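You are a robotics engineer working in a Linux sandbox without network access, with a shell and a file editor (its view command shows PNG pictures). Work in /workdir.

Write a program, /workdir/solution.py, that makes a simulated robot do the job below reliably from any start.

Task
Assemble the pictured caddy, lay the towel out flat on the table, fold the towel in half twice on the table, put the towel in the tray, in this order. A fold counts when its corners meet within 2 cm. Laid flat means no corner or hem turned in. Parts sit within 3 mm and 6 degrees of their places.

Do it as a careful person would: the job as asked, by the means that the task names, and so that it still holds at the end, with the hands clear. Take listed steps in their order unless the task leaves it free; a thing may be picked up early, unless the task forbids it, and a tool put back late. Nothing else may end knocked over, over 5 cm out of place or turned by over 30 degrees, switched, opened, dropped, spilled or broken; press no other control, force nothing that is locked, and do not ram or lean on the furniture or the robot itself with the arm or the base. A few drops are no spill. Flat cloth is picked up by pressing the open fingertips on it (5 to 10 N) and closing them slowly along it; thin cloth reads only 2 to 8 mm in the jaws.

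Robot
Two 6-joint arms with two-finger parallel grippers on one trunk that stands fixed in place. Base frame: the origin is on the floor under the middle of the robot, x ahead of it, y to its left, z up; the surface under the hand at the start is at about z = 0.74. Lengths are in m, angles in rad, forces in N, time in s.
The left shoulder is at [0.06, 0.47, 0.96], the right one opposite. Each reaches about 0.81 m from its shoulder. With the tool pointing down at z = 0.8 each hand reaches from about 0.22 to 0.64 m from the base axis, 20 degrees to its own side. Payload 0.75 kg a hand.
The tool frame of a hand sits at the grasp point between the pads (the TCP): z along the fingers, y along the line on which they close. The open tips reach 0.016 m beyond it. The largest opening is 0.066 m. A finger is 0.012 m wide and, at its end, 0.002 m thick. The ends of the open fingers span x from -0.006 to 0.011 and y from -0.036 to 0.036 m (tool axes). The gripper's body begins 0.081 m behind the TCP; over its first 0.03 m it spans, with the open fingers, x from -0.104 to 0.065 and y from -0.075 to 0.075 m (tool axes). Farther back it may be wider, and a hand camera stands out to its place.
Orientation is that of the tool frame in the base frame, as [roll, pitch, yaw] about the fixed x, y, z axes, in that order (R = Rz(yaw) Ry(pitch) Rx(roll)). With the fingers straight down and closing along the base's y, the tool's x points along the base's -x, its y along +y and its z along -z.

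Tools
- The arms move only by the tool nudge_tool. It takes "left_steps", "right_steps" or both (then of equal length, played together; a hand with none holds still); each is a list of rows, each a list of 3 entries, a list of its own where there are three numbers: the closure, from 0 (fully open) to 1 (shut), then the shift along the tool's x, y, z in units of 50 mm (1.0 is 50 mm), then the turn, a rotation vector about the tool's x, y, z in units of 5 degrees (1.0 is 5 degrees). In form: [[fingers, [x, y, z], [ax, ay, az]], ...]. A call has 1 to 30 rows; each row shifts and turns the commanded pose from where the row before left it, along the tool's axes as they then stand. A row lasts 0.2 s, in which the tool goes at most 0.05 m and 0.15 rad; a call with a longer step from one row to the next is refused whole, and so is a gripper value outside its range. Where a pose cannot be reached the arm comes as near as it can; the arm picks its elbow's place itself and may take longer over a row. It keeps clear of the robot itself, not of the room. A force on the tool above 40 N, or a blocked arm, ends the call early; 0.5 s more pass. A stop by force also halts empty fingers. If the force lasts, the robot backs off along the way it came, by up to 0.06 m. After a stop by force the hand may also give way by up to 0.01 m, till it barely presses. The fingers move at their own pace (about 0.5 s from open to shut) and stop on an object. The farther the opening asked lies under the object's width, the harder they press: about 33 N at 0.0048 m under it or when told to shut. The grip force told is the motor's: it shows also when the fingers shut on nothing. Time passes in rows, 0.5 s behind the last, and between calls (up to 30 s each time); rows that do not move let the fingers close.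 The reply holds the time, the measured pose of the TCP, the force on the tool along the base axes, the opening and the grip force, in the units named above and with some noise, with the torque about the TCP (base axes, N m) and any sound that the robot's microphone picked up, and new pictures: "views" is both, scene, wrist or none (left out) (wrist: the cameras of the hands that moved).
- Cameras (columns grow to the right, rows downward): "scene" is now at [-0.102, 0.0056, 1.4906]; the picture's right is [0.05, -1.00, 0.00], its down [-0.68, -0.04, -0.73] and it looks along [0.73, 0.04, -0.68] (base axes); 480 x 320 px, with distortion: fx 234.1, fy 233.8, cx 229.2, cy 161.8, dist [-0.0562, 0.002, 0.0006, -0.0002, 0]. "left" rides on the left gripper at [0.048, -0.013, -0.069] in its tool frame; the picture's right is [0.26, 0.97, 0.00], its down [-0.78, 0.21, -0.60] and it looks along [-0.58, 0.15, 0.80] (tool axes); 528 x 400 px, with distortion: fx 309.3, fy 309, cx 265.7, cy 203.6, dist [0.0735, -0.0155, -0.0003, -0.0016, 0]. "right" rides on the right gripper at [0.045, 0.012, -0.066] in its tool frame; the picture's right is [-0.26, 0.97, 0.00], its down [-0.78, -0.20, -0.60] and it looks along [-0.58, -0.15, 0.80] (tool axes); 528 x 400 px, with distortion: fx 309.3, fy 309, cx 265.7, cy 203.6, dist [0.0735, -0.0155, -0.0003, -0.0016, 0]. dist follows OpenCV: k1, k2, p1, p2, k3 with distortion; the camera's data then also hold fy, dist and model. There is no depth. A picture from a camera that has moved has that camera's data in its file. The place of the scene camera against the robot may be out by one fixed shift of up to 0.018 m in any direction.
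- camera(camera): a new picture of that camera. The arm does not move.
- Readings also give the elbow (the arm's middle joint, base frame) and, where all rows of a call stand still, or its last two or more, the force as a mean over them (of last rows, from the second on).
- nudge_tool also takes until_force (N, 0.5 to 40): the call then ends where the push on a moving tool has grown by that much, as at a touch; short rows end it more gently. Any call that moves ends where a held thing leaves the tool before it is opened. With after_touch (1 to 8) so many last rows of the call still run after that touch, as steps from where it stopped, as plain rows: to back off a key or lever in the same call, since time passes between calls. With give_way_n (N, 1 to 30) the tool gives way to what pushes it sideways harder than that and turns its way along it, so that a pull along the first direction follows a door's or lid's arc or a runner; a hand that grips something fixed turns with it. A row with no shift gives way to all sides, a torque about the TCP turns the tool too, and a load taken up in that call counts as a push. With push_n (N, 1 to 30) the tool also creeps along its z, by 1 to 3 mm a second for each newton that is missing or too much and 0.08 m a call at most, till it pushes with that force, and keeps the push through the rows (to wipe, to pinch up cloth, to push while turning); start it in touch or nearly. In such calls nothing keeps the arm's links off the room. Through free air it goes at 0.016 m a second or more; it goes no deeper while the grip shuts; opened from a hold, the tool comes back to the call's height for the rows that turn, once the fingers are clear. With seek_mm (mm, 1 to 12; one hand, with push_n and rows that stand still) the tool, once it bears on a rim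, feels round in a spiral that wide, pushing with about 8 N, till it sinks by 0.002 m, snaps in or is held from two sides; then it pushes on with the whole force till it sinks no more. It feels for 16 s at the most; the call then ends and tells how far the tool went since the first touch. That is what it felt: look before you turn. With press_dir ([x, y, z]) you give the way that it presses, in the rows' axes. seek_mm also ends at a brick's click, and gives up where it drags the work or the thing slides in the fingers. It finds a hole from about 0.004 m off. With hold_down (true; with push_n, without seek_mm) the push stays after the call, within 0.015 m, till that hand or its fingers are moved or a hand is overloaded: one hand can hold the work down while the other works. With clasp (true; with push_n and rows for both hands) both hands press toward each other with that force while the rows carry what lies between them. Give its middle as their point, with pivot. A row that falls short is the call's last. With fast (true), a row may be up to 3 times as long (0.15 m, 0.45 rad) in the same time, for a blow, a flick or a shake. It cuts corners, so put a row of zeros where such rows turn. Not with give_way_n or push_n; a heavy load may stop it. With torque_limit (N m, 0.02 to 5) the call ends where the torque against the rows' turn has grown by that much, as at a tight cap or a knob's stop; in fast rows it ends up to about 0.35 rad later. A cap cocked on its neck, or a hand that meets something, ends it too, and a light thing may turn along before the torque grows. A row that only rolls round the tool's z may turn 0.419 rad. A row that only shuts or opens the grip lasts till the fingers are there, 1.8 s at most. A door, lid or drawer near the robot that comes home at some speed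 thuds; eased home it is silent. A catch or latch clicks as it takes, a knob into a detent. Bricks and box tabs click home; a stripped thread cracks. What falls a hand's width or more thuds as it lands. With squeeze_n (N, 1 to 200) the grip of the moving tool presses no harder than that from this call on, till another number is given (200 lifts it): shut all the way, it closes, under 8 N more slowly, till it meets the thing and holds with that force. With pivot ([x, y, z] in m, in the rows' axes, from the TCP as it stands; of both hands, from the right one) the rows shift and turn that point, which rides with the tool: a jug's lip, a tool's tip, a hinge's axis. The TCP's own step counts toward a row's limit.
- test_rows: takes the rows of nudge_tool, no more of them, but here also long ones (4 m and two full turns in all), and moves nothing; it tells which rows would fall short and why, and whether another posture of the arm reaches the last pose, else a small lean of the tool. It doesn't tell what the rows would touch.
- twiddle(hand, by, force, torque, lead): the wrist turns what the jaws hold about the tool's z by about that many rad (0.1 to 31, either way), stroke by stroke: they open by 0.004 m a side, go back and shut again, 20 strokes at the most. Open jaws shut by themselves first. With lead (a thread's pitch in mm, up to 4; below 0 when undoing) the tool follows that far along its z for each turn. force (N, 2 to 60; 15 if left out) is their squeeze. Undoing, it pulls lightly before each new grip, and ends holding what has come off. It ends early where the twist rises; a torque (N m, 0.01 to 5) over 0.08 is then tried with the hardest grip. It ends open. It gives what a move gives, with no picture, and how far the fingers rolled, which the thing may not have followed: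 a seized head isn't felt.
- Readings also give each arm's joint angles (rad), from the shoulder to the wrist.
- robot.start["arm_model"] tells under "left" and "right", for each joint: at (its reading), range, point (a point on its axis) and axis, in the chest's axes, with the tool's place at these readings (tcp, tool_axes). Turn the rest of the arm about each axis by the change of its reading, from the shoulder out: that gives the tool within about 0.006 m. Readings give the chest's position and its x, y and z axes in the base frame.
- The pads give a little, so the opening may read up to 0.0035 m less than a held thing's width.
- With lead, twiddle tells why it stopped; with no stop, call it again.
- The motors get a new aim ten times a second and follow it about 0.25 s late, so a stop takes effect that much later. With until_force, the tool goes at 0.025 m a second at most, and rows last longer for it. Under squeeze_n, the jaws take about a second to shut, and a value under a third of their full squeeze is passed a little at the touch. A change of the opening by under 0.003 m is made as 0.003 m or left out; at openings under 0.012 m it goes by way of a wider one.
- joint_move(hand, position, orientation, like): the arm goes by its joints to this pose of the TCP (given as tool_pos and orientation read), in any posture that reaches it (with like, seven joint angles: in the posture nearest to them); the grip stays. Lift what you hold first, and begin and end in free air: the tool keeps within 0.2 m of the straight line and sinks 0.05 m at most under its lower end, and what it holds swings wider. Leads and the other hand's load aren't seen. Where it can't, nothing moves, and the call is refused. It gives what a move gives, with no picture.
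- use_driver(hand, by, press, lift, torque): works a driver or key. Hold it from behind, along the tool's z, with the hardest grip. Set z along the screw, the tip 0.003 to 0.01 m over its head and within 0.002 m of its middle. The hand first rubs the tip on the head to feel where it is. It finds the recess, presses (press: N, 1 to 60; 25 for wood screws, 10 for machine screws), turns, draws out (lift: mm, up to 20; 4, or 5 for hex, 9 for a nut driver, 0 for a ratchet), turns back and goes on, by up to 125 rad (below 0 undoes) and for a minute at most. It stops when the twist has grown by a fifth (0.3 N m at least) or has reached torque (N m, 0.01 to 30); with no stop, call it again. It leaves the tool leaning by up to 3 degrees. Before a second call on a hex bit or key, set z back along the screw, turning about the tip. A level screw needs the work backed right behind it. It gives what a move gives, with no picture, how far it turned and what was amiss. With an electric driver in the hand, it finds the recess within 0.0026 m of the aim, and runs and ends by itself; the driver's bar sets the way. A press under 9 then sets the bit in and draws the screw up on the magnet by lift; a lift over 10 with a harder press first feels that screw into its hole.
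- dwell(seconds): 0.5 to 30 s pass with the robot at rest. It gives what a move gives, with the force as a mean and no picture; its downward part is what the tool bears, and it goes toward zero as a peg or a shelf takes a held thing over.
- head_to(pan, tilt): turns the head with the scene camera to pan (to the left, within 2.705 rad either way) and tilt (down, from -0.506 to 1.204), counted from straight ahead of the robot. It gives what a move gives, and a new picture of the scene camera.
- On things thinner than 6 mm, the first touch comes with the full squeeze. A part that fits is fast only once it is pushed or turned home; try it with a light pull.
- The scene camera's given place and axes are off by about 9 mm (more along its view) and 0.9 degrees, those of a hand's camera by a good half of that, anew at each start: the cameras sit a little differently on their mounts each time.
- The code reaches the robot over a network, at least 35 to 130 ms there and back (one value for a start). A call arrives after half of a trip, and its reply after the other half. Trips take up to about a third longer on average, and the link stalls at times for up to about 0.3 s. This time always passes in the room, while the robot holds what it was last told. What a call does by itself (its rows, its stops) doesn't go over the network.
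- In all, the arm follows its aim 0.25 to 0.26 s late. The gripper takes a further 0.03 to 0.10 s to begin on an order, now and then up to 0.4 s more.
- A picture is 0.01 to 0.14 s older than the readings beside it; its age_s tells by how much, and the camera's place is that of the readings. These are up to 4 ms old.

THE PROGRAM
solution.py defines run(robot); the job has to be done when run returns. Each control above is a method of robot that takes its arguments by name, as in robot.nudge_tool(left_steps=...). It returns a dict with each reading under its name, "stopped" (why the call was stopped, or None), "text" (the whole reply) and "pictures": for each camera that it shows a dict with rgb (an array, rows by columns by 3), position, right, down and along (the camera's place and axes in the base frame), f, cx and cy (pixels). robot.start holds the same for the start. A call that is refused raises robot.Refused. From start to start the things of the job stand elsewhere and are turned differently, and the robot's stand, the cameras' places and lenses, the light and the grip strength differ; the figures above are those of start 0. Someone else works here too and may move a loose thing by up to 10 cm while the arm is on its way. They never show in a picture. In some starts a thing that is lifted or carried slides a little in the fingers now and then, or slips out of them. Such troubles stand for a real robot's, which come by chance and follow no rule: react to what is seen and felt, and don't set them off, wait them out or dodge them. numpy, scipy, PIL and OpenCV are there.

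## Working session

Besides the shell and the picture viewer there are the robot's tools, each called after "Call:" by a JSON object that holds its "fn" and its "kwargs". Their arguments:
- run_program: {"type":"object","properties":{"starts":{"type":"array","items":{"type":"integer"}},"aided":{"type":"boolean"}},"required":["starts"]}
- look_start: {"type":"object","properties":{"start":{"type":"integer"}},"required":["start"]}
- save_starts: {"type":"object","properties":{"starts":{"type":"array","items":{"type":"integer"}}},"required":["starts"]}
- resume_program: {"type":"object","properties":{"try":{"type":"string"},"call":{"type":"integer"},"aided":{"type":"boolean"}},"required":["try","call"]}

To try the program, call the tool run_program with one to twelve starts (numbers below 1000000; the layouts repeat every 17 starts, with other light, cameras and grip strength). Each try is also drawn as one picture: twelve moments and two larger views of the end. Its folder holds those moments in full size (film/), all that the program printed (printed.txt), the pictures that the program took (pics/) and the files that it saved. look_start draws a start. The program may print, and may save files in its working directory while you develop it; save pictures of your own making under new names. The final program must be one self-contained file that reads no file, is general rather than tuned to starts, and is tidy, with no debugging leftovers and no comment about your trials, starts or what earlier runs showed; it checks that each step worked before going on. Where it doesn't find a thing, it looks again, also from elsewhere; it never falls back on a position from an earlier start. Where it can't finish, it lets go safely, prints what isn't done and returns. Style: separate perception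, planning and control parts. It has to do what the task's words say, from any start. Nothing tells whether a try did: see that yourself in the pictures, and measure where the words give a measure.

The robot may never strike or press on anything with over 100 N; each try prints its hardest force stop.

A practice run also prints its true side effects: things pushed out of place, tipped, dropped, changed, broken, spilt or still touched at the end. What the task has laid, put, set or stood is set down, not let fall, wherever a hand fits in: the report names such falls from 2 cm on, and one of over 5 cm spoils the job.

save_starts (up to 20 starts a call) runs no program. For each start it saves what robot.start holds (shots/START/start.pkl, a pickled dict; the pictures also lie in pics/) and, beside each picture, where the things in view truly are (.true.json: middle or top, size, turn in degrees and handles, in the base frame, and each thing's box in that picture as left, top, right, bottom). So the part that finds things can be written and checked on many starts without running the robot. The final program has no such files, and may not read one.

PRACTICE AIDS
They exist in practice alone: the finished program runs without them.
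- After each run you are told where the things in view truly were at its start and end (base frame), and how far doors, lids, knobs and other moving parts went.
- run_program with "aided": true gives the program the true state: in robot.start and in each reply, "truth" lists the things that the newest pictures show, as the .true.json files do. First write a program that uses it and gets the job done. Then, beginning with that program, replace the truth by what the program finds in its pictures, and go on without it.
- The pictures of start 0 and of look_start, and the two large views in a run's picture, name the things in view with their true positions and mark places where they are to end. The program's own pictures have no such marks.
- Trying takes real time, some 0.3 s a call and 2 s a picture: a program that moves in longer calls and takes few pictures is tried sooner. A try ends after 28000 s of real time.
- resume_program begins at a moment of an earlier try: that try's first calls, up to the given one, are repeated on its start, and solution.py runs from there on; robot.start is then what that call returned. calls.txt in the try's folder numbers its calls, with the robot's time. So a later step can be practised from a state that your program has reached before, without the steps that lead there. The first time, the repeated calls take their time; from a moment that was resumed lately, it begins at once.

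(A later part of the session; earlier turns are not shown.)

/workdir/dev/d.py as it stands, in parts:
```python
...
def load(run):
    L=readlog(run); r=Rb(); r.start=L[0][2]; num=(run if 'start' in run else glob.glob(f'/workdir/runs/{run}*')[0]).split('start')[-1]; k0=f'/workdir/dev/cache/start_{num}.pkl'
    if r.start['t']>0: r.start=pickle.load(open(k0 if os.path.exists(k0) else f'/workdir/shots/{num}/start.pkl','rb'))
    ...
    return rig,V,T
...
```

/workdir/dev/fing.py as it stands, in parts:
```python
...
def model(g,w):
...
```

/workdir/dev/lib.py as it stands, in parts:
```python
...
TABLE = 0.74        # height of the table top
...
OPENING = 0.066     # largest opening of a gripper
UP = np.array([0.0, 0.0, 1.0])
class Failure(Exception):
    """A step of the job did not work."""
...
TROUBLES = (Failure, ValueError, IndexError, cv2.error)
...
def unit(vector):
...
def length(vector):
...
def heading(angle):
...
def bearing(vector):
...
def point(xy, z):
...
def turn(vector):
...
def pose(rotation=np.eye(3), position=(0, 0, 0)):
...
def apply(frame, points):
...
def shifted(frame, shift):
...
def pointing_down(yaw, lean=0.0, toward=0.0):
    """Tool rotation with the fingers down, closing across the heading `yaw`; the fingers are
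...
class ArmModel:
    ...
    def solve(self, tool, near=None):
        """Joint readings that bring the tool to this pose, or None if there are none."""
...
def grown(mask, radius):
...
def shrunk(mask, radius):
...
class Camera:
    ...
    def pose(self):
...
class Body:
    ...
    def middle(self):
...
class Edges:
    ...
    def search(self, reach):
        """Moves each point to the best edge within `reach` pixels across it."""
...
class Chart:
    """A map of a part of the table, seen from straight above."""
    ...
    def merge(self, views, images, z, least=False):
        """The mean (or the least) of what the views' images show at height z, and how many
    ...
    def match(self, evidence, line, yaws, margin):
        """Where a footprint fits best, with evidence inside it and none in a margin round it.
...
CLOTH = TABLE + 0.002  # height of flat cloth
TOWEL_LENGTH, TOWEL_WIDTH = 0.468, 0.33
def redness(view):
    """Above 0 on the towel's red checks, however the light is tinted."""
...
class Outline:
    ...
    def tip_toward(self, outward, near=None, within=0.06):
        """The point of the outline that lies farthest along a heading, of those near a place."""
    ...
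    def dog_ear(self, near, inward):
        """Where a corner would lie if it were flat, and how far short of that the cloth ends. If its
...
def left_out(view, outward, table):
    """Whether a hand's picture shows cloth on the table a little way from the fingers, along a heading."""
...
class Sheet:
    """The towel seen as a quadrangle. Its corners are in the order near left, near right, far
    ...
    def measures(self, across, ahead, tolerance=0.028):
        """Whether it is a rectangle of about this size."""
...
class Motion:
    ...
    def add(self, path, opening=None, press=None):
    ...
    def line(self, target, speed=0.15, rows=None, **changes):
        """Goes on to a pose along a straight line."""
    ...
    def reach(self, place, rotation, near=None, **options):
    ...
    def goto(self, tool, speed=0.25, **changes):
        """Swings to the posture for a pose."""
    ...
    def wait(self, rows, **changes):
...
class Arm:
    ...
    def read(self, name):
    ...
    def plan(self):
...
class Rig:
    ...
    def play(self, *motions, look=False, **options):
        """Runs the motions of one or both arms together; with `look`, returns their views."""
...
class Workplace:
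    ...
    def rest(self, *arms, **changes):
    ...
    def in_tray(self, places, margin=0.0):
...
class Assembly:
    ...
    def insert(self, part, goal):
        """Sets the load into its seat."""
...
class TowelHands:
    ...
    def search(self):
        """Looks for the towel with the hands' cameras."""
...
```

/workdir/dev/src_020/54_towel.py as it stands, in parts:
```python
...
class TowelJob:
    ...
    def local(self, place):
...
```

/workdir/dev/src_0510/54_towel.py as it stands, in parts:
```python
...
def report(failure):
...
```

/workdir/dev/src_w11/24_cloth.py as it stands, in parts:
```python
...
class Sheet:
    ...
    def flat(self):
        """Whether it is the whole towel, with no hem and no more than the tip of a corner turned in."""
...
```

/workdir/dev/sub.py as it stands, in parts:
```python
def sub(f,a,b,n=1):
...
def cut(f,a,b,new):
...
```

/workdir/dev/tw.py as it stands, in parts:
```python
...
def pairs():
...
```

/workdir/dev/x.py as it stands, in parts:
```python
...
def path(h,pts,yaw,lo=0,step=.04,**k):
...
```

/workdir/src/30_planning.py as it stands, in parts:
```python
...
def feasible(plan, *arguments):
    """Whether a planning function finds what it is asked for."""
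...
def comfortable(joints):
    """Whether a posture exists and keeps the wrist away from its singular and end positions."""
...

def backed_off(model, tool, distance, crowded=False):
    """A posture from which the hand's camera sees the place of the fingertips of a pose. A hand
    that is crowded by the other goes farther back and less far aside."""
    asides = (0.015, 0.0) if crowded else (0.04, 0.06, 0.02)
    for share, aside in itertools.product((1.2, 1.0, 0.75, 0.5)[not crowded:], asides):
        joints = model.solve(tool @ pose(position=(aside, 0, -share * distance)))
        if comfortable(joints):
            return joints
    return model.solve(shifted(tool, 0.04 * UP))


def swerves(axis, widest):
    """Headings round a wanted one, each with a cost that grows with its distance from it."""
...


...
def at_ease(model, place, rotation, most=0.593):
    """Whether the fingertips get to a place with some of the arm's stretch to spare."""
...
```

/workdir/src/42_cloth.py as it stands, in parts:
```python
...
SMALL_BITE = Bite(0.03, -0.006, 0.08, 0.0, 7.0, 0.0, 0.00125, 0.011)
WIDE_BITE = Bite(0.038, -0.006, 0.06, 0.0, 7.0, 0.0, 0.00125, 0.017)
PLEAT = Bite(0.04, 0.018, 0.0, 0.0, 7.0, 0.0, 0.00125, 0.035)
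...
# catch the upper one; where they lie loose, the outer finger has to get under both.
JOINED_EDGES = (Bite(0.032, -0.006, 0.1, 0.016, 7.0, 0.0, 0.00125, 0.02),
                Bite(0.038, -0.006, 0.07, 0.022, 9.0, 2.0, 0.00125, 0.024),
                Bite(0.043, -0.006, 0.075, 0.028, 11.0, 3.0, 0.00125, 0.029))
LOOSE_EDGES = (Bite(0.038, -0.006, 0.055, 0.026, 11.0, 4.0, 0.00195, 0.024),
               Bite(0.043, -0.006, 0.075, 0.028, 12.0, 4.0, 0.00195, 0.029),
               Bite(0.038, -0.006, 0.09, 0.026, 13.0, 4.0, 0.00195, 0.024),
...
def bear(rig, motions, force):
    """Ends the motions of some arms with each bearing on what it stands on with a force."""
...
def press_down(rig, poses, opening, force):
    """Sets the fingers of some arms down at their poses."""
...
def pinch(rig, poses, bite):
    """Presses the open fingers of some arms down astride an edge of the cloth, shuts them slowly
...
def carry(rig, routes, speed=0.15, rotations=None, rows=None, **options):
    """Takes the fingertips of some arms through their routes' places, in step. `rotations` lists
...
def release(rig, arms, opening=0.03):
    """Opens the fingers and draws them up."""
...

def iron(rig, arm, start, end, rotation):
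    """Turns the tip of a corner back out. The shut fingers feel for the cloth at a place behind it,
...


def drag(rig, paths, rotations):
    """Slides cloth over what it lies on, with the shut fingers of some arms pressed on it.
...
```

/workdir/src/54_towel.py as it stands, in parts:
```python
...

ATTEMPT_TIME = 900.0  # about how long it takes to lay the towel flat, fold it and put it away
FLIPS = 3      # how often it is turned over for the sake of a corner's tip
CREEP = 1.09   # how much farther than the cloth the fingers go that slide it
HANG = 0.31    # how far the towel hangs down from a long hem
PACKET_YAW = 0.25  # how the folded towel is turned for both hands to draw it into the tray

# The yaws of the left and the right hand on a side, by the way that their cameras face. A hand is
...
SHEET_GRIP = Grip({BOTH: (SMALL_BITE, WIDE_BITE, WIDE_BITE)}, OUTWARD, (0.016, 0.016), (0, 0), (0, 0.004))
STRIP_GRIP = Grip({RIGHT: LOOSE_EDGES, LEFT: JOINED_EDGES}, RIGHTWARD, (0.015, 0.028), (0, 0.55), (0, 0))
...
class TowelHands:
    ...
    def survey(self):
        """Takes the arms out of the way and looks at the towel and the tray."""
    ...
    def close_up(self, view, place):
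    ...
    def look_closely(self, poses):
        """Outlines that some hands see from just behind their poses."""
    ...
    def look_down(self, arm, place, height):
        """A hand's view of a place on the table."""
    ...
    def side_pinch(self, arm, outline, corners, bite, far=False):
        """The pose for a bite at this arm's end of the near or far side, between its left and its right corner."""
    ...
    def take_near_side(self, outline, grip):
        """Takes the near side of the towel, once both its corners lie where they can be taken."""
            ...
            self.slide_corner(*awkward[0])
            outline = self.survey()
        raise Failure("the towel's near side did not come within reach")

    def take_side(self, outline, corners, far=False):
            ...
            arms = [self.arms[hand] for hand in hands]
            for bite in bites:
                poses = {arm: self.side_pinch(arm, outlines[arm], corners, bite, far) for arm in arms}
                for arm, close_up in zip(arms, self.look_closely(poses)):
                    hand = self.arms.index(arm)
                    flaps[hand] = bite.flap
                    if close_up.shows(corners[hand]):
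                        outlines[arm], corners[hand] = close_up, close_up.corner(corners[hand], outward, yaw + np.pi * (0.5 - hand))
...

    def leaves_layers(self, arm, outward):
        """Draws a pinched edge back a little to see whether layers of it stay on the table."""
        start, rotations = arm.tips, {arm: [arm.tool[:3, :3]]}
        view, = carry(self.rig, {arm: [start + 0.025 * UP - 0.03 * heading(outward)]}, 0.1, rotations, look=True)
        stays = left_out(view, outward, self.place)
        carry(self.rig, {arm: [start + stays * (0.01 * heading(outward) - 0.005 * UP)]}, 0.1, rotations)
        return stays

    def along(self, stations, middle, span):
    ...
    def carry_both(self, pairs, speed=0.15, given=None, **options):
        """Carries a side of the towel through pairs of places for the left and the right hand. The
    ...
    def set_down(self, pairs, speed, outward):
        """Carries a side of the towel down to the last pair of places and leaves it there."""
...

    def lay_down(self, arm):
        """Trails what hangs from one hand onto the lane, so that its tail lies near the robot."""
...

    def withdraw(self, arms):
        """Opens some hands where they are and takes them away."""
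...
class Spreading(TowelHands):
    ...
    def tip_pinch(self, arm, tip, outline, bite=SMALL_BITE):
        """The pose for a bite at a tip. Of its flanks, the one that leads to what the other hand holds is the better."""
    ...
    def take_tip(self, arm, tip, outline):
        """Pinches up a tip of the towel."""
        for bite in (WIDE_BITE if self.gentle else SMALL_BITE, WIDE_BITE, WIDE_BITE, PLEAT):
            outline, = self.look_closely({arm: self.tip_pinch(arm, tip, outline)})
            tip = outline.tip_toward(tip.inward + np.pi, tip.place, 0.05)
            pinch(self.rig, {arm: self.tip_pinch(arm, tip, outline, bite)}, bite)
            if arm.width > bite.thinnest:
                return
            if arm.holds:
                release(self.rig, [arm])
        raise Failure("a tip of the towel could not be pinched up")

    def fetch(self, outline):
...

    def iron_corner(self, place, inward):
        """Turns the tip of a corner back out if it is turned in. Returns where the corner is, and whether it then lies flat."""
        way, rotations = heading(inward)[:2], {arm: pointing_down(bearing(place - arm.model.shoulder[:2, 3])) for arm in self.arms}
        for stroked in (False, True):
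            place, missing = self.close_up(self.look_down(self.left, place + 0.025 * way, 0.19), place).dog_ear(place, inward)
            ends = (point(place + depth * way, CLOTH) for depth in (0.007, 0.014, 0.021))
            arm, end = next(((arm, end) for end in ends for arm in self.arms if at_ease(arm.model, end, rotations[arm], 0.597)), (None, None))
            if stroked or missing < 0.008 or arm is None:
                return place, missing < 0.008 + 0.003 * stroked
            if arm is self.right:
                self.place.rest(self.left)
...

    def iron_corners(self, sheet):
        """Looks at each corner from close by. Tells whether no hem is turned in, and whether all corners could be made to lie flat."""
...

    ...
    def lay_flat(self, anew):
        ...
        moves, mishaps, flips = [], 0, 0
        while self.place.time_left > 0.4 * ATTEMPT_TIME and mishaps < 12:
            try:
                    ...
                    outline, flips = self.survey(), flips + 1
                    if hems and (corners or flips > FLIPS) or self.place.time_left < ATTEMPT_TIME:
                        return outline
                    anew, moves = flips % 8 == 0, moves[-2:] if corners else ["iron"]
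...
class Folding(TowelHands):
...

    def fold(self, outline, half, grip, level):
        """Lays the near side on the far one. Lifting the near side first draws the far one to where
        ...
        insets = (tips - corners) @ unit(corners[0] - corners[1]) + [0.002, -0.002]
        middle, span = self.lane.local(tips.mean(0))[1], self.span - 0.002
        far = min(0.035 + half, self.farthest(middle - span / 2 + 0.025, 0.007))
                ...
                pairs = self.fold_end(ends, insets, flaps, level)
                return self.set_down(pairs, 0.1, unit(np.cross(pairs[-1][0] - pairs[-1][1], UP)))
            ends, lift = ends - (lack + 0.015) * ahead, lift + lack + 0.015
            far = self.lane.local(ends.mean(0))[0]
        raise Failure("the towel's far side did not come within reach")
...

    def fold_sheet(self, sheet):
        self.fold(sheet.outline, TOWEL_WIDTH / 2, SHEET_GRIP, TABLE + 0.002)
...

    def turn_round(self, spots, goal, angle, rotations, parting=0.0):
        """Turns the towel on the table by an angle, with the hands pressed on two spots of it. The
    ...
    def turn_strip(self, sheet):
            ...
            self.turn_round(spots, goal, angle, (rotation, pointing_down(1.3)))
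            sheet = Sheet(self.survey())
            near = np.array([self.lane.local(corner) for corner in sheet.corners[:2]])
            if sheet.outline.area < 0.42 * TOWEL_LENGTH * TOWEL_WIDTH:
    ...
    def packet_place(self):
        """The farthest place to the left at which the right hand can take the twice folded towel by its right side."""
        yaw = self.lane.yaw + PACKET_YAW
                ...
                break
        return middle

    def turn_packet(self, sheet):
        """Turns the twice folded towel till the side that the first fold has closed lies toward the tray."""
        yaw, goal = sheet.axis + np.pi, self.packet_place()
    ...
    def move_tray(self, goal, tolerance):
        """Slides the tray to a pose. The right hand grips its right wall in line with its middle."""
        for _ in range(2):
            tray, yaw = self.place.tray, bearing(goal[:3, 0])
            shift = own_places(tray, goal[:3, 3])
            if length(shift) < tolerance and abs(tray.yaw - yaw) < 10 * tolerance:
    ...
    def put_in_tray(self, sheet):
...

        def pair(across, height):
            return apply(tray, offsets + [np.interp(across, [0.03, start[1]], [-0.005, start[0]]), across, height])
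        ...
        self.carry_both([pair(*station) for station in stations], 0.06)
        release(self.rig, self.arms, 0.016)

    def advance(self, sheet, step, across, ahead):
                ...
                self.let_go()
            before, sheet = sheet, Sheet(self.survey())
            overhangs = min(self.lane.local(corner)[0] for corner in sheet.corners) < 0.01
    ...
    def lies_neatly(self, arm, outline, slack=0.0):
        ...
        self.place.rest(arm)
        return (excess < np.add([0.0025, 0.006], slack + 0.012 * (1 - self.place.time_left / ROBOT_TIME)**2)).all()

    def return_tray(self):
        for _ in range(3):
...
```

```bash
cd /workdir; cat dev/t127.py | head -20; for s in 22 10; do echo "== $s"; awk '/^EXTENT/{p=1} p{print} /does not lie in the tray/{exit}' runs/064_start$s/notes.txt | grep -v "^  hem\|^  sheet" | sed -e "s/, /,/g" | cut -c1-170; done
```

```text
from d import *
ims=[]
for spec in sys.argv[2].split(' '):
    s,rest=spec.split(':'); rig,V,T=load(f'{sys.argv[1]}_start{s}')
    for item in rest.split(','):
        cam={'l':'left','r':'right','s':'scene'}[item[0]]; n=int(item[1:]); v=max([v for v in V[cam] if v.call<=n],key=lambda v:v.call)
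        if cam=='scene': im=crop(v,np.array([.47,.2,.74]),int(sys.argv[4]) if len(sys.argv)>4 else 100,1.5)[0]
        else: im=cv2.resize(flip(bgr(v,1.0))[:,64:464],(300,300),interpolation=cv2.INTER_AREA)
        im=cv2.resize(im,(300,300)); cv2.putText(im,f'{s} {item[0]}{v.call}',(4,16),0,.55,(0,255,255),2); ims.append(im)
tile(ims,int(sys.argv[3]))
== 22
EXTENT [168,244] # 188 t 461 {'10': [20,24],'20': [39,41],'21': [23,23],'30': [37,39],'31': [21,21],'32': [2,3]} 0.26
TRAY MOVED [ 0.4475 -0.022   0.74  ] [ 0.5422 -0.2516  0.74  ]
survey # 196 t 486 [[307,252,15],[304,272,2],[319,289,3],[318,287,1]] open 0.26 top 0.762
  tray at # 196 [448,-22,740] 0.27 goal [448,-22,740] 0.27 true ([448,-26,754],-74.0)
survey # 197 t 486 [[307,252,15],[304,272,2],[319,289,3],[318,287,1]] open 0.26 top 0.762
  pinch # 208 r [44,-6] F 12.0 at [369,132] ax 129 lean 32 w 0.0038 c 0 [-60,108,3] []
  left_out # 209 True
  before wipe # 211 t 513 [[293,252,10],[293,266,1],[309,286,4],[310,287,1]] open 0.25 top 0.767
   tips [[356,137,3]]
  pinch # 224 r [44,-6] F 13.0 at [369,132] ax 129 lean 32 w 0.0032 c 0 [-71,90,-1] []
  left_out # 225 True
  before wipe # 227 t 539 [[282,230,7],[285,251,-3],[299,274,4],[301,276,1]] open 0.25 top 0.773
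   tips [[356,139,4]]
  pinch # 240 r [40,-6] F 14.0 at [368,132] ax 121 lean 35 w 0.0019 c 0 [-77,48,17] []
  before wipe # 241 t 562 [[283,192,28],[278,252,-1],[297,285,5],[298,286,1]] open 0.26 top 0.781
   tips [[360,144,11]]
RETRY # 244 Failure('a place on the towel is out of reach') <- stow put_in_tray take_side side_pinch edge_pinch pinch_pose
survey # 251 t 580 [[275,177,0],[278,252,0],[297,285,4],[298,286,1]] open 0.29 top 0.772
survey # 252 t 580 [[275,177,0],[278,252,0],[297,285,4],[298,286,1]] open 0.29 top 0.772
TRAY MOVED [ 0.5422 -0.2516  0.74  ] [ 0.4475 -0.022   0.74  ]
survey # 260 t 602 [[275,177,0],[278,252,0],[297,285,4],[298,286,1]] open 0.29 top 0.772
  tray at # 260 [542,-252,740] -0.17 goal [542,-252,740] -0.17 true ([537,-246,754],-99.0)
survey # 261 t 602 [[275,177,0],[278,252,0],[297,285,4],[298,286,1]] open 0.29 top 0.772
RETRY # 264 Failure('the towel does not lie in the tray') <- put_towel_away stow
== 10
EXTENT [173,243] # 340 t 876 {'10': [22,23],'20': [23,24],'21': [17,21],'30': [36,36],'31': [29,29],'32': [14,19]} 0.27
TRAY MOVED [ 0.4449 -0.0397  0.74  ] [ 0.5505 -0.1803  0.74  ]
survey # 348 t 900 [[319,279,6],[338,267,1],[324,257,13],[321,243,1]] open 0.27 top 0.759
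TRAY MOVED [ 0.4537 -0.0254  0.74  ] [ 0.4449 -0.0397  0.74  ]
survey # 355 t 918 [[319,279,6],[338,267,1],[324,257,13],[321,243,1]] open 0.27 top 0.759
  tray at # 355 [454,-25,740] 0.29 goal [454,-25,740] 0.29 true ([446,-31,754],-73.0)
survey # 356 t 918 [[319,279,6],[338,267,1],[324,257,13],[321,243,1]] open 0.27 top 0.759
  pinch # 364 r [44,-6] F 12.0 at [372,123] ax 116 lean 35 w 0.0042 c 3 [-53,102,-8] []
  left_out # 365 False
  pinch # 373 l [40,-6] F 7.0 at [561,179] ax 107 lean 18 w 0.0046 c 1 [-210,80,-6] []
tray # 379 t 972 [[347,58,8],[365,45,1],[348,30,17],[348,16,1]] open 0.24 top 0.791
TRAY # 379 t 972 {'10': [22,23],'20': [28,29],'21': [23,28],'30': [42,43],'31': [34,34],'32': [14,21]} 0.24
  local [[-79,110,8],[-66,92,1],[-86,83,17],[-90,69,1]]
TRAY MOVED [ 0.4992 -0.1567  0.74  ] [ 0.4537 -0.0254  0.74  ]
survey # 380 t 972 [[347,58,8],[365,45,1],[348,30,17],[348,16,1]] open 0.24 top 0.791
TRAY MOVED [ 0.5081 -0.1967  0.74  ] [ 0.4992 -0.1567  0.74  ]
survey # 387 t 991 [[347,58,8],[365,45,1],[348,30,17],[348,16,1]] open 0.25 top 0.783
TRAY MOVED [ 0.5307 -0.1782  0.74  ] [ 0.5081 -0.1967  0.74  ]
survey # 394 t 1008 [[351,63,7],[368,50,1],[351,35,16],[352,21,1]] open 0.22 top 0.78
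  tray at # 394 [531,-178,740] -0.03 goal [531,-178,740] -0.03 true ([512,-178,754],-89.0)
survey # 395 t 1008 [[351,63,7],[368,50,1],[351,35,16],[352,21,1]] open 0.22 top 0.78
RETRY # 400 Failure('the towel does not lie in the tray') <- put_towel_away stow
```

```bash
cd /workdir; python3 dev/t127.py 064 "23:l293 10:s379,s395 22:r209,r225,l134,l143,r143,s151 27:r209,r225 6:r291" 4 100
```

```text
(no output)
```

View /workdir/view/a.png

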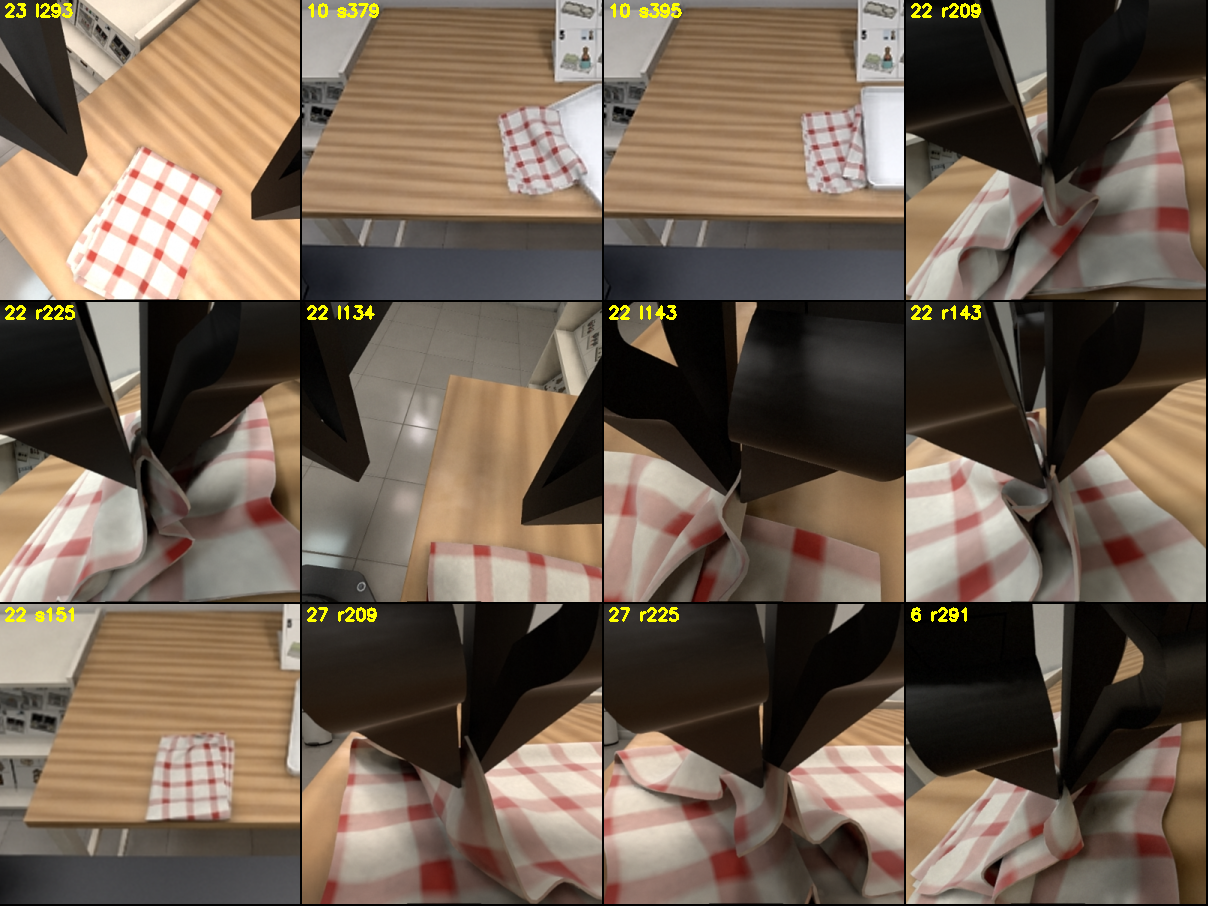

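```bash
cd /workdir; cat > dev/t134.py <<'EOF'
import re,glob
for f in sorted(glob.glob('/workdir/runs/06[34]_start*/notes.txt')):
    L=open(f).read().split('\n'); out=[]
    for i,l in enumerate(L):
        if l.startswith('MOVE iron'):
            a,b=(re.search(r'gap (-?\d+) true in (-?\d+) z (-?\d+)',x) for x in (L[i-1],L[i+1]))
            if a and b: out.append(f'{l[-5:].strip()[0]}{a[1]}/{a[2]}/{a[3]}>{b[1]}/{b[2]}/{b[3]}')
    if out: print(f.split('/')[-2][2:].replace('_start','/'),' '.join(out))
EOF
python3 dev/t134.py; for s in 10 15 9 6 14 27; do grep -h -B2 "out of reach\|cannot reach" runs/064_start$s/notes.txt | sed -e "s/, /,/g" -e "s/Failure('a place on the towel is out of reach')/OOR/" -e "s/ edge_pinch pinch_pose//"| grep -v "^--" | cut -c1-130 | head -9; echo; done
```

```text
3/1 l25/18/1>5/5/1 l10/16/25>3/5/19
3/10 l25/10/4>25/3/-3 l25/26/1>25/23/1
3/14 l18/27/23>2/8/20
3/15 l25/19/7>2/3/6 l25/18/3>2/3/3 l25/22/13>3/4/11 l25/14/1>25/14/1 l25/21/6>0/2/6 l8/8/6>0/-1/5 l25/19/2>2/4/1 l25/17/16>0/1/12 l25/20/14>-1/0/12 l25/20/2>2/3/2 l25/17/9>1/3/8 l25/18/9>-1/0/8
3/20 l8/12/1>9/15/1 l10/24/1>25/29/1
3/21 l8/10/24>4/6/20
3/26 l25/19/1>-1/0/1 l25/18/1>25/19/1 l25/17/1>1/1/1
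3/4 l25/18/17>25/13/1 l25/4/-7>25/2/-7 l25/20/1>25/18/1 l25/15/1>1/0/1
3/6 l25/20/2>1/0/2 l9/7/2>2/1/2
4/10 l11/13/1>10/13/1 l12/26/1>13/25/1
4/14 l16/27/19>11/13/19 l13/27/1>18/31/1
4/15 l25/23/11>0/2/11
4/23 l25/31/2>3/0/1 l11/24/1>12/26/1
4/26 l10/10/12>5/4/10 l25/8/4>25/6/4
4/3 l8/7/1>4/3/1 l25/5/7>25/6/6
4/6 l9/7/1>6/6/1
4/9 l15/31/1>14/27/1
NEXT open ['open']
  free [592,-41] 93 0.5
RETRY # 61 OOR <- lay_flat make_move take_diagonal take_tip tip_pinch
NEXT open ['open']
  free [593,-41] 92 0.3
RETRY # 75 OOR <- lay_flat make_move take_diagonal take_tip tip_pinch
NEXT open ['open']
  free [593,-41] 94 0.6
RETRY # 87 OOR <- lay_flat make_move take_diagonal take_tip tip_pinch

NEXT open ['open']
  free [487,-103] 116 0.8
RETRY # 333 OOR <- lay_flat make_move take_diagonal take_tip tip_pinch
NEXT open ['open']
  free [485,-114] 93 0.8
RETRY # 347 OOR <- lay_flat make_move take_diagonal take_tip tip_pinch
NEXT open ['open']
  free [490,-111] 91 0.8
RETRY # 359 OOR <- lay_flat make_move take_diagonal take_tip tip_pinch

  left peak on top # 337 False
  peak [451,84] 94
RETRY # 341 OOR <- lay_flat make_move take_long_hem take_tip tip_pinch

  hem 468 wav 3 [94,90] True area 0.51
  hem 468 wav 3 [94,90] True area 0.51
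RETRY # 61 Failure('the right arm cannot reach [ 0.52 -0.06  0.77]') <- lay_flat make_move take_near_side take_side pinch line
  left_out # 170 False
  pinch # 178 l [32,-6] F 7.0 at [306,210] ax 169 lean 6 w 0.0 c 1 [-56,-147,6] []
RETRY # 180 OOR <- advance fold_strip fold take_near_side take_side side_pinch
  pinch # 290 r [44,-6] F 12.0 at [348,142] ax 133 lean 32 w 0.003 c 0 [-61,117,5] []
  left_out # 291 True
RETRY # 291 Failure('the right arm cannot reach [0.34 0.15 0.74]') <- stow put_in_tray take_side leaves_layers carry <genexpr> tur

  left_out # 332 False
  pinch # 343 l [32,-6] F 7.0 at [319,167] ax 178 lean 8 w 0.0 c 0 [-10,-133,11] []
RETRY # 345 OOR <- advance fold_strip fold take_near_side take_side side_pinch

  before wipe # 227 t 516 [[331,30,1],[333,62,4],[772,35,10],[773,41,1]] open 0.49 top 0.767
   tips [[349,69,4]]
RETRY # 230 OOR <- advance fold_strip fold take_near_side take_side side_pinch
  pinch # 274 r [43,-6] F 12.0 at [377,41] ax -161 lean 32 w 0.0034 c 1 [-2,-4,18] [[6,-37,3]]
  left_out # 275 False
RETRY # 277 Failure('the left arm cannot reach [0.34 0.12 0.78]') <- advance fold_strip fold take_near_side take_side pinch press_
```

```bash
cd /workdir; cat > dev/t135.py <<'EOF'
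import pickle,sys,numpy as np
for s,a,b in (('10',370,379),('9',270,280)):
    f=open(f'/workdir/runs/064_start{s}/log.pkl','rb'); i=-1
    while i<b:
        n,k,r=pickle.load(f); i+=1
        if i>=a:
            t={x['name']:x for x in r.get('truth',[])}.get('tray')
            print(s,i,n,len(k.get('left_steps',k.get('right_steps',[]))),*[np.round(r.get(q,0),3).tolist() for q in ('left_tool_pos','left_ft_force','left_grip_width','right_tool_pos','right_ft_force','right_grip_width')],t and (t.get('centre') or t.get('top'),t.get('yaw')))
EOF
python3 dev/t135.py | sed -e "s/, /,/g"; for s in 15 0 23 9 10 6 22; do grep -h "r \[44, -6\] F 12.0\|l \[40, -6\]\|  packet\|  local" runs/064_start$s/notes.txt | sed -e "s/, /,/g" | cut -c1-90 | tr '\n' '|'; echo; done; grep -n "class Chart" -A32 src/*.py | cut -d- -f3- | head -50
```

```text
10 370 nudge_tool 1 [0.549,0.193,0.757] [12.6,-11.3,8.0] 0.005 [0.367,0.144,0.774] [2.1,6.4,3.0] 0.004 ([0.447,-0.031,0.754],-73.0)
10 371 nudge_tool 6 [0.547,0.193,0.764] [-5.9,3.4,-2.6] 0.005 [0.367,0.144,0.774] [1.1,5.2,3.3] 0.004 ([0.447,-0.031,0.754],-73.0)
10 372 camera 0 0 0 0 0 0 0 ([0.447,-0.031,0.754],-73.0)
10 373 camera 0 0 0 0 0 0 0 ([0.447,-0.031,0.754],-73.0)
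10 374 nudge_tool 30 [0.547,-0.038,0.776] [3.3,-3.5,-0.5] 0.004 [0.365,-0.081,0.788] [-4.7,6.7,11.0] 0.003 ([0.49,-0.155,0.754],-56.0)
10 375 nudge_tool 1 [0.547,-0.038,0.776] [9.5,-10.5,-0.4] 0.016 [0.368,-0.089,0.78] [-1.2,3.4,3.6] 0.017 ([0.491,-0.157,0.754],-56.0)
10 376 nudge_tool 6 [0.545,-0.041,0.831] [5.3,-5.4,-2.5] 0.016 [0.37,-0.092,0.829] [2.1,4.1,-3.0] 0.016 ([0.492,-0.158,0.754],-56.0)
10 377 nudge_tool 30 [0.204,0.542,1.165] [6.9,1.0,6.3] 0.016 [0.203,-0.561,1.165] [5.2,-1.0,5.5] 0.016 None
10 378 nudge_tool 1 [0.205,0.541,1.165] [-2.3,0.7,1.8] 0.016 [0.203,-0.561,1.165] [4.8,-0.8,5.3] 0.016 None
10 379 camera 0 0 0 0 0 0 0 None
9 270 nudge_tool 15 [0.52,0.183,0.758] [-6.5,5.4,8.2] 0.004 [0.351,0.123,0.771] [0.3,-0.1,0.0] 0.004 ([0.425,-0.041,0.754],-71.0)
9 271 nudge_tool 1 [0.52,0.183,0.758] [-5.9,4.2,9.0] 0.004 [0.351,0.123,0.771] [0.2,0.2,-1.4] 0.004 ([0.425,-0.041,0.754],-71.0)
9 272 nudge_tool 6 [0.518,0.184,0.766] [-4.7,4.6,-2.5] 0.004 [0.351,0.123,0.771] [0.4,0.4,-0.6] 0.004 ([0.425,-0.041,0.754],-71.0)
9 273 camera 0 0 0 0 0 0 0 ([0.425,-0.041,0.754],-71.0)
9 274 camera 0 0 0 0 0 0 0 ([0.425,-0.041,0.754],-71.0)
9 275 nudge_tool 29 [0.522,-0.051,0.778] [-2.3,2.1,0.4] 0.003 [0.356,-0.126,0.776] [-1.0,-2.6,0.2] 0.004 ([0.425,-0.041,0.754],-71.0)
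9 276 nudge_tool 1 [0.523,-0.051,0.777] [6.3,-6.8,-0.9] 0.017 [0.356,-0.127,0.776] [-1.6,-1.9,0.2] 0.016 ([0.425,-0.041,0.754],-71.0)
9 277 nudge_tool 5 [0.522,-0.052,0.835] [14.1,-15.3,-1.3] 0.017 [0.354,-0.126,0.836] [1.6,1.4,-1.0] 0.016 ([0.425,-0.041,0.754],-71.0)
9 278 nudge_tool 30 [0.205,0.542,1.164] [5.3,0.8,6.5] 0.017 [0.196,-0.564,1.165] [2.8,-0.1,3.6] 0.016 None
9 279 nudge_tool 1 [0.205,0.541,1.164] [-3.1,1.0,-0.8] 0.017 [0.196,-0.564,1.165] [3.5,-0.1,3.3] 0.016 None
9 280 camera 0 0 0 0 0 0 0 None
  packet [[275,287],[321,120],[557,182],[511,346]] 0.27|  pinch # 240 r [44,-6] F 12.0 at [321,138] ax 121 lean 32 w 0.0032 c 1 [-54,113,-9] []|  pinch # 249 l [40,-6] F 7.0 at [485,195] ax 104 lean 6 w 0.0022 c 1 [-226,59,-15] []|  local [[-115,93,7],[-106,79,10],[-109,94,5],[-113,94,6]]|
  packet [[280,260],[346,88],[572,184],[505,341]] 0.39|  pinch # 253 r [44,-6] F 12.0 at [354,120] ax 112 lean 35 w 0.0032 c 1 [-63,92,-8] []|  pinch # 264 l [40,-6] F 7.0 at [531,183] ax 111 lean 9 w 0.0029 c 0 [-225,40,16] []|  local [[-104,78,23],[-119,66,7],[-115,86,9],[-109,100,5]]|
  packet [[282,282],[333,109],[555,167],[517,334]] 0.26|  pinch # 313 r [44,-6] F 12.0 at [349,128] ax 122 lean 32 w 0.0035 c 2 [-57,105,1] []|  pinch # 323 l [40,-6] F 7.0 at [510,161] ax 76 lean 6 w 0.003 c 1 [-208,76,-15] []|  local [[-111,104,7],[-113,90,5],[-117,71,18],[-120,82,5]]|
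  packet [[275,273],[344,112],[556,168],[508,331]] 0.34|  pinch # 264 r [44,-6] F 12.0 at [359,132] ax 123 lean 32 w 0.0036 c 1 [-54,103,-10] []|  pinch # 274 l [40,-6] F 7.0 at [523,168] ax 104 lean 7 w 0.0036 c 1 [-225,47,-5] []|  local [[-129,68,13],[-115,64,9],[-125,92,5],[-125,83,5]]|
  packet [[313,282],[362,105],[595,175],[545,335]] 0.29|  pinch # 364 r [44,-6] F 12.0 at [372,123] ax 116 lean 35 w 0.0042 c 3 [-53,102,-8] []|  pinch # 373 l [40,-6] F 7.0 at [561,179] ax 107 lean 18 w 0.0046 c 1 [-210,80,-6] []|  local [[-79,110,8],[-66,92,1],[-86,83,17],[-90,69,1]]|
  packet [[285,294],[318,114],[551,186],[518,334]] 0.2|  pinch # 290 r [44,-6] F 12.0 at [348,142] ax 133 lean 32 w 0.003 c 0 [-61,117,5] []|
  packet [[306,290],[351,115],[590,172],[543,333]] 0.27|  pinch # 208 r [44,-6] F 12.0 at [369,132] ax 129 lean 32 w 0.0038 c 0 [-60,108,3] []|
src/22_things.py:53:class Chart:
    """A map of a part of the table, seen from straight above."""

    def __init__(self, low, high, cell):
        self.low, self.cell = np.array(low[:2], float), cell
        xs, ys = (np.arange(a, b, cell) for a, b in zip(low[:2], high[:2]))
        self.xy = np.stack(np.meshgrid(xs, ys, indexing="ij"), -1)
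        self.shape = self.xy.shape[:2]

    def cells(self, points):
        """Column and row of points."""
        return ((np.asarray(points)[..., :2] - self.low) / self.cell)[..., ::-1]

    def places(self, cells):
        return np.asarray(cells, float)[..., ::-1] * self.cell + self.low

    def pixels(self, view, z):
        return view.project(np.dstack([self.xy, np.full(self.shape, z)]))

    def merge(self, views, images, z, least=False):
        """The mean (or the least) of what the views' images show at height z, and how many
        views show it."""
        pixels = [self.pixels(view, z) for view in views]
        seen = np.array([lookup(view.clear, own) for view, own in zip(views, pixels)])
        values = np.array([sample(image.astype(np.float32), own) for image, own in zip(images, pixels)])
        count = np.float32(seen.sum(0))
        if least:
            return values.min(0, where=seen, initial=1e6) * (count > 0), count
        return (values * seen).sum(0) / np.maximum(count, 1), count

    def match(self, evidence, line, yaws, margin):
        """Where a footprint fits best, with evidence inside it and none in a margin round it.
        Returns the score (1 at best), the place and the yaw."""
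```

```bash
cd /workdir; cp -r src dev/src_064; cat > /tmp/e3.py <<'EOF'
import sys; sys.path.insert(0,'/workdir/dev')
from sub import *
cut('src/30_planning.py','def backed_off','def swerves','''def backed_off(model, tool, distance, crowded=False):
    """A posture from which the hand's camera sees the place of the fingertips of a pose. A hand
    that is crowded by the other on its camera's side leans away instead of stepping aside."""
    ways = ((0.015, 0.17), (0.015, 0.0)) if crowded else ((0.04, 0.0), (0.06, 0.0), (0.02, 0.0))
    for share, (aside, lean) in itertools.product((1.0, 0.75, 0.5), ways):
        joints = model.solve(tool @ pose(turn([0, lean, 0]), (aside, 0, -share * distance)))
        if comfortable(joints):
            return joints
    return model.solve(shifted(tool, 0.04 * UP))


''')
C='src/42_cloth.py'
sub(C,'7.0, 0.0, 0.00125, 0.02),','7.0, 0.0, 0.00125, 0.025),')
sub(C,'9.0, 2.0, 0.00125, 0.024)','9.0, 2.0, 0.00125, 0.03)')
sub(C,'11.0, 3.0, 0.00125, 0.029)','11.0, 3.0, 0.00125, 0.035)')
sub(C,'0.00195, 0.024)','0.00195, 0.032)',0)
sub(C,'0.00195, 0.029)','0.00195, 0.037)',0)
cut(C,'def iron(','def drag(','''def iron(rig, arm, start, end, rotation, hover):
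    """Turns the tip of a corner back out. The shut fingers feel for the cloth at a place behind it,
    hover over the cloth to where the tip belongs, and press it down there."""
    tool = arm.model.tool(arm.plan().reach(start, rotation))
    rig.play(arm.plan().goto(shifted(tool, 0.04 * UP), opening=0.0))
    press_down(rig, {arm: tool}, 0.0, 3.0)
    level = arm.tips[2]
    motion = arm.plan().wait(1, press=0).carry(arm.tips + (hover + 0.0005) * UP, 2, rotation)
    with contextlib.suppress(Stopped):
        bear(rig, [motion.carry(point(end, level + hover), 7, rotation).carry(point(end, level), 2, rotation)], 4.0)
    rig.play(arm.plan().wait(1, press=0).carry(point(end, level + 0.06), 3, rotation).wait(1, opening=OPENING))


''')
F='src/54_towel.py'
sub(F,'''ATTEMPT_TIME = 900.0  # about how long it takes to lay the towel flat, fold it and put it away
FLIPS = 3      # how often it is turned over for the sake of a corner's tip
CREEP = 1.09   # how much farther than the cloth the fingers go that slide it
HANG = 0.31    # how far the towel hangs down from a long hem
PACKET_YAW = 0.25  # how the folded towel is turned for both hands to draw it into the tray
''','''FOLDING_TIME = 450.0  # about how long it takes to fold the flat towel and put it away
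ATTEMPT_TIME = 900.0  # and how long if it has to be laid flat first
FLIPS = 3             # how often it is turned over for the sake of a corner's tip
CREEP = 1.09          # how much farther than the cloth the fingers go that slide it
HANG = 0.31           # how far the towel hangs down from a long hem
PACKET_YAW = 0.25     # how the folded towel is turned for both hands to draw it into the tray
''')
sub(F,'''            for bite in bites:
                poses = {arm: self.side_pinch(arm, outlines[arm], corners, bite, far) for arm in arms}
''','''            for bite in bites:
                try:
                    poses = {arm: self.side_pinch(arm, outlines[arm], corners, bite, far) for arm in arms}
                except Failure:
                    continue
''')
sub(F,'''        start, rotations = arm.tips, {arm: [arm.tool[:3, :3]]}
        view, = carry(self.rig, {arm: [start + 0.025 * UP - 0.03 * heading(outward)]}, 0.1, rotations, look=True)
        stays = left_out(view, outward, self.place)
        carry(self.rig, {arm: [start + stays * (0.01 * heading(outward) - 0.005 * UP)]}, 0.1, rotations)
        return stays
''','''        tool = arm.tool
        view, = carry(self.rig, {arm: [arm.tips + 0.025 * UP - 0.03 * heading(outward)]}, 0.1, {arm: [tool[:3, :3]]}, look=True)
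        stays, put_back = left_out(view, outward, self.place), shifted(tool, 0.01 * heading(outward) - 0.005 * UP)
        self.rig.play(arm.plan().line(put_back if stays and feasible(arm.plan().line, put_back) else tool, 0.1))
        return stays
''')
sub(F,'''    def lay_down(self, arm):''','''    def find_corner(self, near, inward):
        """Where a corner would lie if it were flat, and how far short of that the cloth ends."""
        view = self.look_down(self.left, near + 0.025 * heading(inward)[:2], 0.19)
        return self.close_up(view, near).dog_ear(near, inward)

    def stroke_corner(self, place, inward, run, layers=1):
        """Strokes the last stretch of the cloth out toward a corner, if a hand gets there."""
        way = heading(inward)[:2]
        for depth, arm in itertools.product((0.007, 0.014, 0.021), self.arms):
            end, rotation = point(place + depth * way, CLOTH), pointing_down(bearing(place - arm.model.shoulder[:2, 3]))
            if at_ease(arm.model, end, rotation, 0.597):
                self.place.rest(self.left if arm is self.right else self.right)
                iron(self.rig, arm, point(place + run * way, CLOTH), end, rotation, 0.0028 + 0.0007 * layers)
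                return self.place.rest(self.right)

    def lay_down(self, arm):''')
cut(F,'    def iron_corner(','    def iron_corners(','''    def iron_corner(self, place, inward):
        """Turns the tip of a corner back out if it is turned in. Returns where the corner is, and whether it then lies flat."""
        place, missing = self.find_corner(place, inward)
        if missing < 0.008:
            return place, True
        self.stroke_corner(place, inward, np.clip(0.02 + 2 * missing, 0.045, 0.07))
        place, missing = self.find_corner(place, inward)
        return place, missing < 0.011

''')
cut(F,'''        for bite in (WIDE_BITE if self.gentle''','''            if arm.width > bite.thinnest''','''        for bite in (WIDE_BITE if self.gentle else SMALL_BITE, WIDE_BITE, WIDE_BITE, PLEAT):
            tool = self.tip_pinch(arm, tip, outline)
            outline, = self.look_closely({arm: tool})
            tip = outline.tip_toward(tip.inward + np.pi, tip.place, 0.05)
            try:
                tool = self.tip_pinch(arm, tip, outline, bite)
            except Failure:
                bite = SMALL_BITE
            pinch(self.rig, {arm: tool}, bite)
''')
sub(F,'self.place.time_left > 0.4 * ATTEMPT_TIME and','self.place.time_left > 0.9 * FOLDING_TIME and')
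sub(F,'or self.place.time_left < ATTEMPT_TIME:\n                        return outline','or self.place.time_left < 1.4 * FOLDING_TIME:\n                        return outline')
cut(F,'    def fold(self','''        middle, span = self.lane.local(tips''','''    def sheet(self):
        """The towel as it lies now."""
        if self.place.time_left < 0:
            raise Failure("the time is up")
        return Sheet(self.survey())

    def fold(self, outline, half, grip, level, width=None):
        """Lays the near side on the far one, and returns the ends of that. Lifting the near side first
        draws the far one to where the right hand reaches it. If the true `width` is given, the right
        ends are made to meet, and half of the near side's slack is drawn out to the left."""
        corners, flaps = self.take_near_side(outline, grip)
        tips, taken = np.array([arm.tips[:2] for arm in self.arms]), length(corners[0] - corners[1])
        width = width or taken
        insets = (tips - corners) @ unit(corners[0] - corners[1]) + [0.002 - max(width - taken, 0) / 2 - min(width - taken, 0), -0.003]
''')
sub(F,'''                return self.set_down(pairs, 0.1, unit(np.cross(pairs[-1][0] - pairs[-1][1], UP)))
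''','''                self.set_down(pairs, 0.1, unit(np.cross(pairs[-1][0] - pairs[-1][1], UP)))
                return ends
''')
cut(F,'    def fold_sheet(','    def turn_round(','''    def lay_tips(self, corners, layers):
        """Strokes down what the fingers have left standing at far corners, each given with its side: 1 for left, -1 for right."""
        self.place.rest(self.right)
        for corner, side in corners:
            inward = self.lane.yaw - side * 0.75 * np.pi
            self.stroke_corner(self.find_corner(corner, inward)[0], inward, 0.045 + 0.006 * layers, layers)

    def fold_sheet(self, sheet):
        left, right = self.fold(sheet.outline, TOWEL_WIDTH / 2, SHEET_GRIP, TABLE + 0.002)
        self.lay_tips([(right, -1), (left, 1)], 2)

    def fold_strip(self, sheet):
        _, right = self.fold(sheet.outline, TOWEL_LENGTH / 2, STRIP_GRIP, TABLE + 0.006, TOWEL_WIDTH / 2)
        self.lay_tips([(right, -1)], 4)

''')
sub(F,'''            sheet = Sheet(self.survey())
''','''            sheet = self.sheet()
''',0)
sub(F,'before, sheet = sheet, Sheet(self.survey())','before, sheet = sheet, self.sheet()')
sub(F,'''                break
        return middle

    def turn_packet''','''                break
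        return middle - 0.012 * heading(self.lane.yaw + np.pi / 2)

    def turn_packet''')
sub(F,'"""The farthest place to the left at which the right hand can take the twice folded towel by its right side."""','"""A place far to the left at which the right hand can still take the twice folded towel by its right side."""')
cut(F,'''        def pair(across, height):''','''        release(self.rig, self.arms, 0.016)''','''        last, along = next(((across, along) for across, along in itertools.product(np.arange(-0.05, 0.0, 0.005), (-0.003, -0.01, -0.017))
                            if at_ease(self.left.model, apply(tray, offsets[0] + [along, across, 0.016]), pointing_down(PACKET_YAW), 0.597)),
                           (0.0, -0.017))
        stations = (start[1] - 0.005, 0.035), (0.135, 0.063), (0.08, 0.06), (0.02, 0.033), (last, 0.016)
        self.carry_both([apply(tray, offsets + [np.interp(across, [0.03, start[1]], [along, start[0]]), across, height])
                         for across, height in stations], 0.06)
''')
sub(F,'np.add([0.0025, 0.006], slack','np.add([0.004, 0.008], slack')
cut(F,'''        for _ in range(2):
            try:
                self.move_tray(self.beside''','''        outline = self.survey()
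        if not self.place.in_tray(outline.contour, -0.005)''','''        try:
            self.draw_into_tray(sheet)
        finally:
            self.return_tray()
''')
sub(F,'''    def return_tray(self):''','''    def draw_into_tray(self, sheet):
        """Slides the tray beside the folded towel and draws that in; tries again as long as it still lies folded."""
        for _ in range(3):
            try:
                self.move_tray(self.beside(sheet), 0.012)
                return self.put_in_tray(self.sheet())
            except TROUBLES as trouble:
                report(trouble)
                self.withdraw(self.arms)
            sheet = self.sheet()
            if not sheet.measures(TOWEL_WIDTH / 2, TOWEL_LENGTH / 2) or self.place.in_tray(sheet.corners).any():
                break

    def return_tray(self):''')
EOF
python3 /tmp/e3.py; python3 dev/build.py
cat > dev/t136.py <<'EOF'
from d import *
import re
def ext(view,middle,thr,grow):
    chart = Chart(middle[:2] - 0.2, middle[:2] + 0.2, 0.001)
    red = shrunk(chart.merge([view], [redness(view)+thr], CLOTH + 0.006)[0] > 0, 1)
    labels = cv2.connectedComponents(np.uint8(grown(red, grow)))[1]
    return (np.sort(cv2.minAreaRect(np.float32(chart.xy[red & (labels == np.bincount(labels[red]).argmax())]))[1])*1000).round().astype(int).tolist()
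for s in sys.argv[1:]:
    rig,V,T=load(f'064_start{s}'); L=open(f'/workdir/runs/064_start{s}/notes.txt').read().split('\n'); c=None
    for l in L:
        if (m:=re.match(r'  packet (\[\[.*\]\])',l)): c=np.array(eval(m[1])).mean(0)/1000
        if l.startswith('END') or l.startswith('TRAY #'): c=rig.w.tray.place[:2]
        if (m:=re.match(r'EXTENT (\[.*?\]) # (\d+)',l)):
            v=max([v for cam in ('left','right') for v in V[cam] if v.call<=int(m[2])],key=lambda v:v.call)
            print(s,m[1],[ext(v,c,t,g) for t,g in ((0,28),(.03,28),(.06,20),(.06,12))])
EOF
(python3 dev/t136.py 23 15 0 > /tmp/a.txt 2>&1 &); python3 dev/t136.py 9 22 6 10; cat /tmp/a.txt
```

```text
9 [161, 236] [[162, 236], [164, 239], [166, 242], [166, 242]]
9 [173, 238] [[173, 238], [176, 240], [177, 241], [177, 241]]
22 [168, 244] [[167, 244], [175, 240], [178, 241], [178, 241]]
6 [170, 247] [[170, 247], [173, 249], [175, 250], [175, 250]]
10 [173, 243] [[172, 243], [175, 245], [177, 246], [177, 246]]
23 [71, 113] [[163, 241], [173, 243], [177, 244], [177, 244]]
23 [178, 240] [[178, 239], [180, 241], [181, 242], [181, 242]]
15 [166, 238] [[166, 238], [167, 240], [169, 242], [169, 242]]
15 [167, 234] [[167, 234], [168, 236], [174, 237], [174, 237]]
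0 [176, 229] [[176, 230], [178, 232], [181, 235], [181, 235]]
0 [179, 237] [[179, 238], [182, 239], [184, 241], [184, 241]]
```

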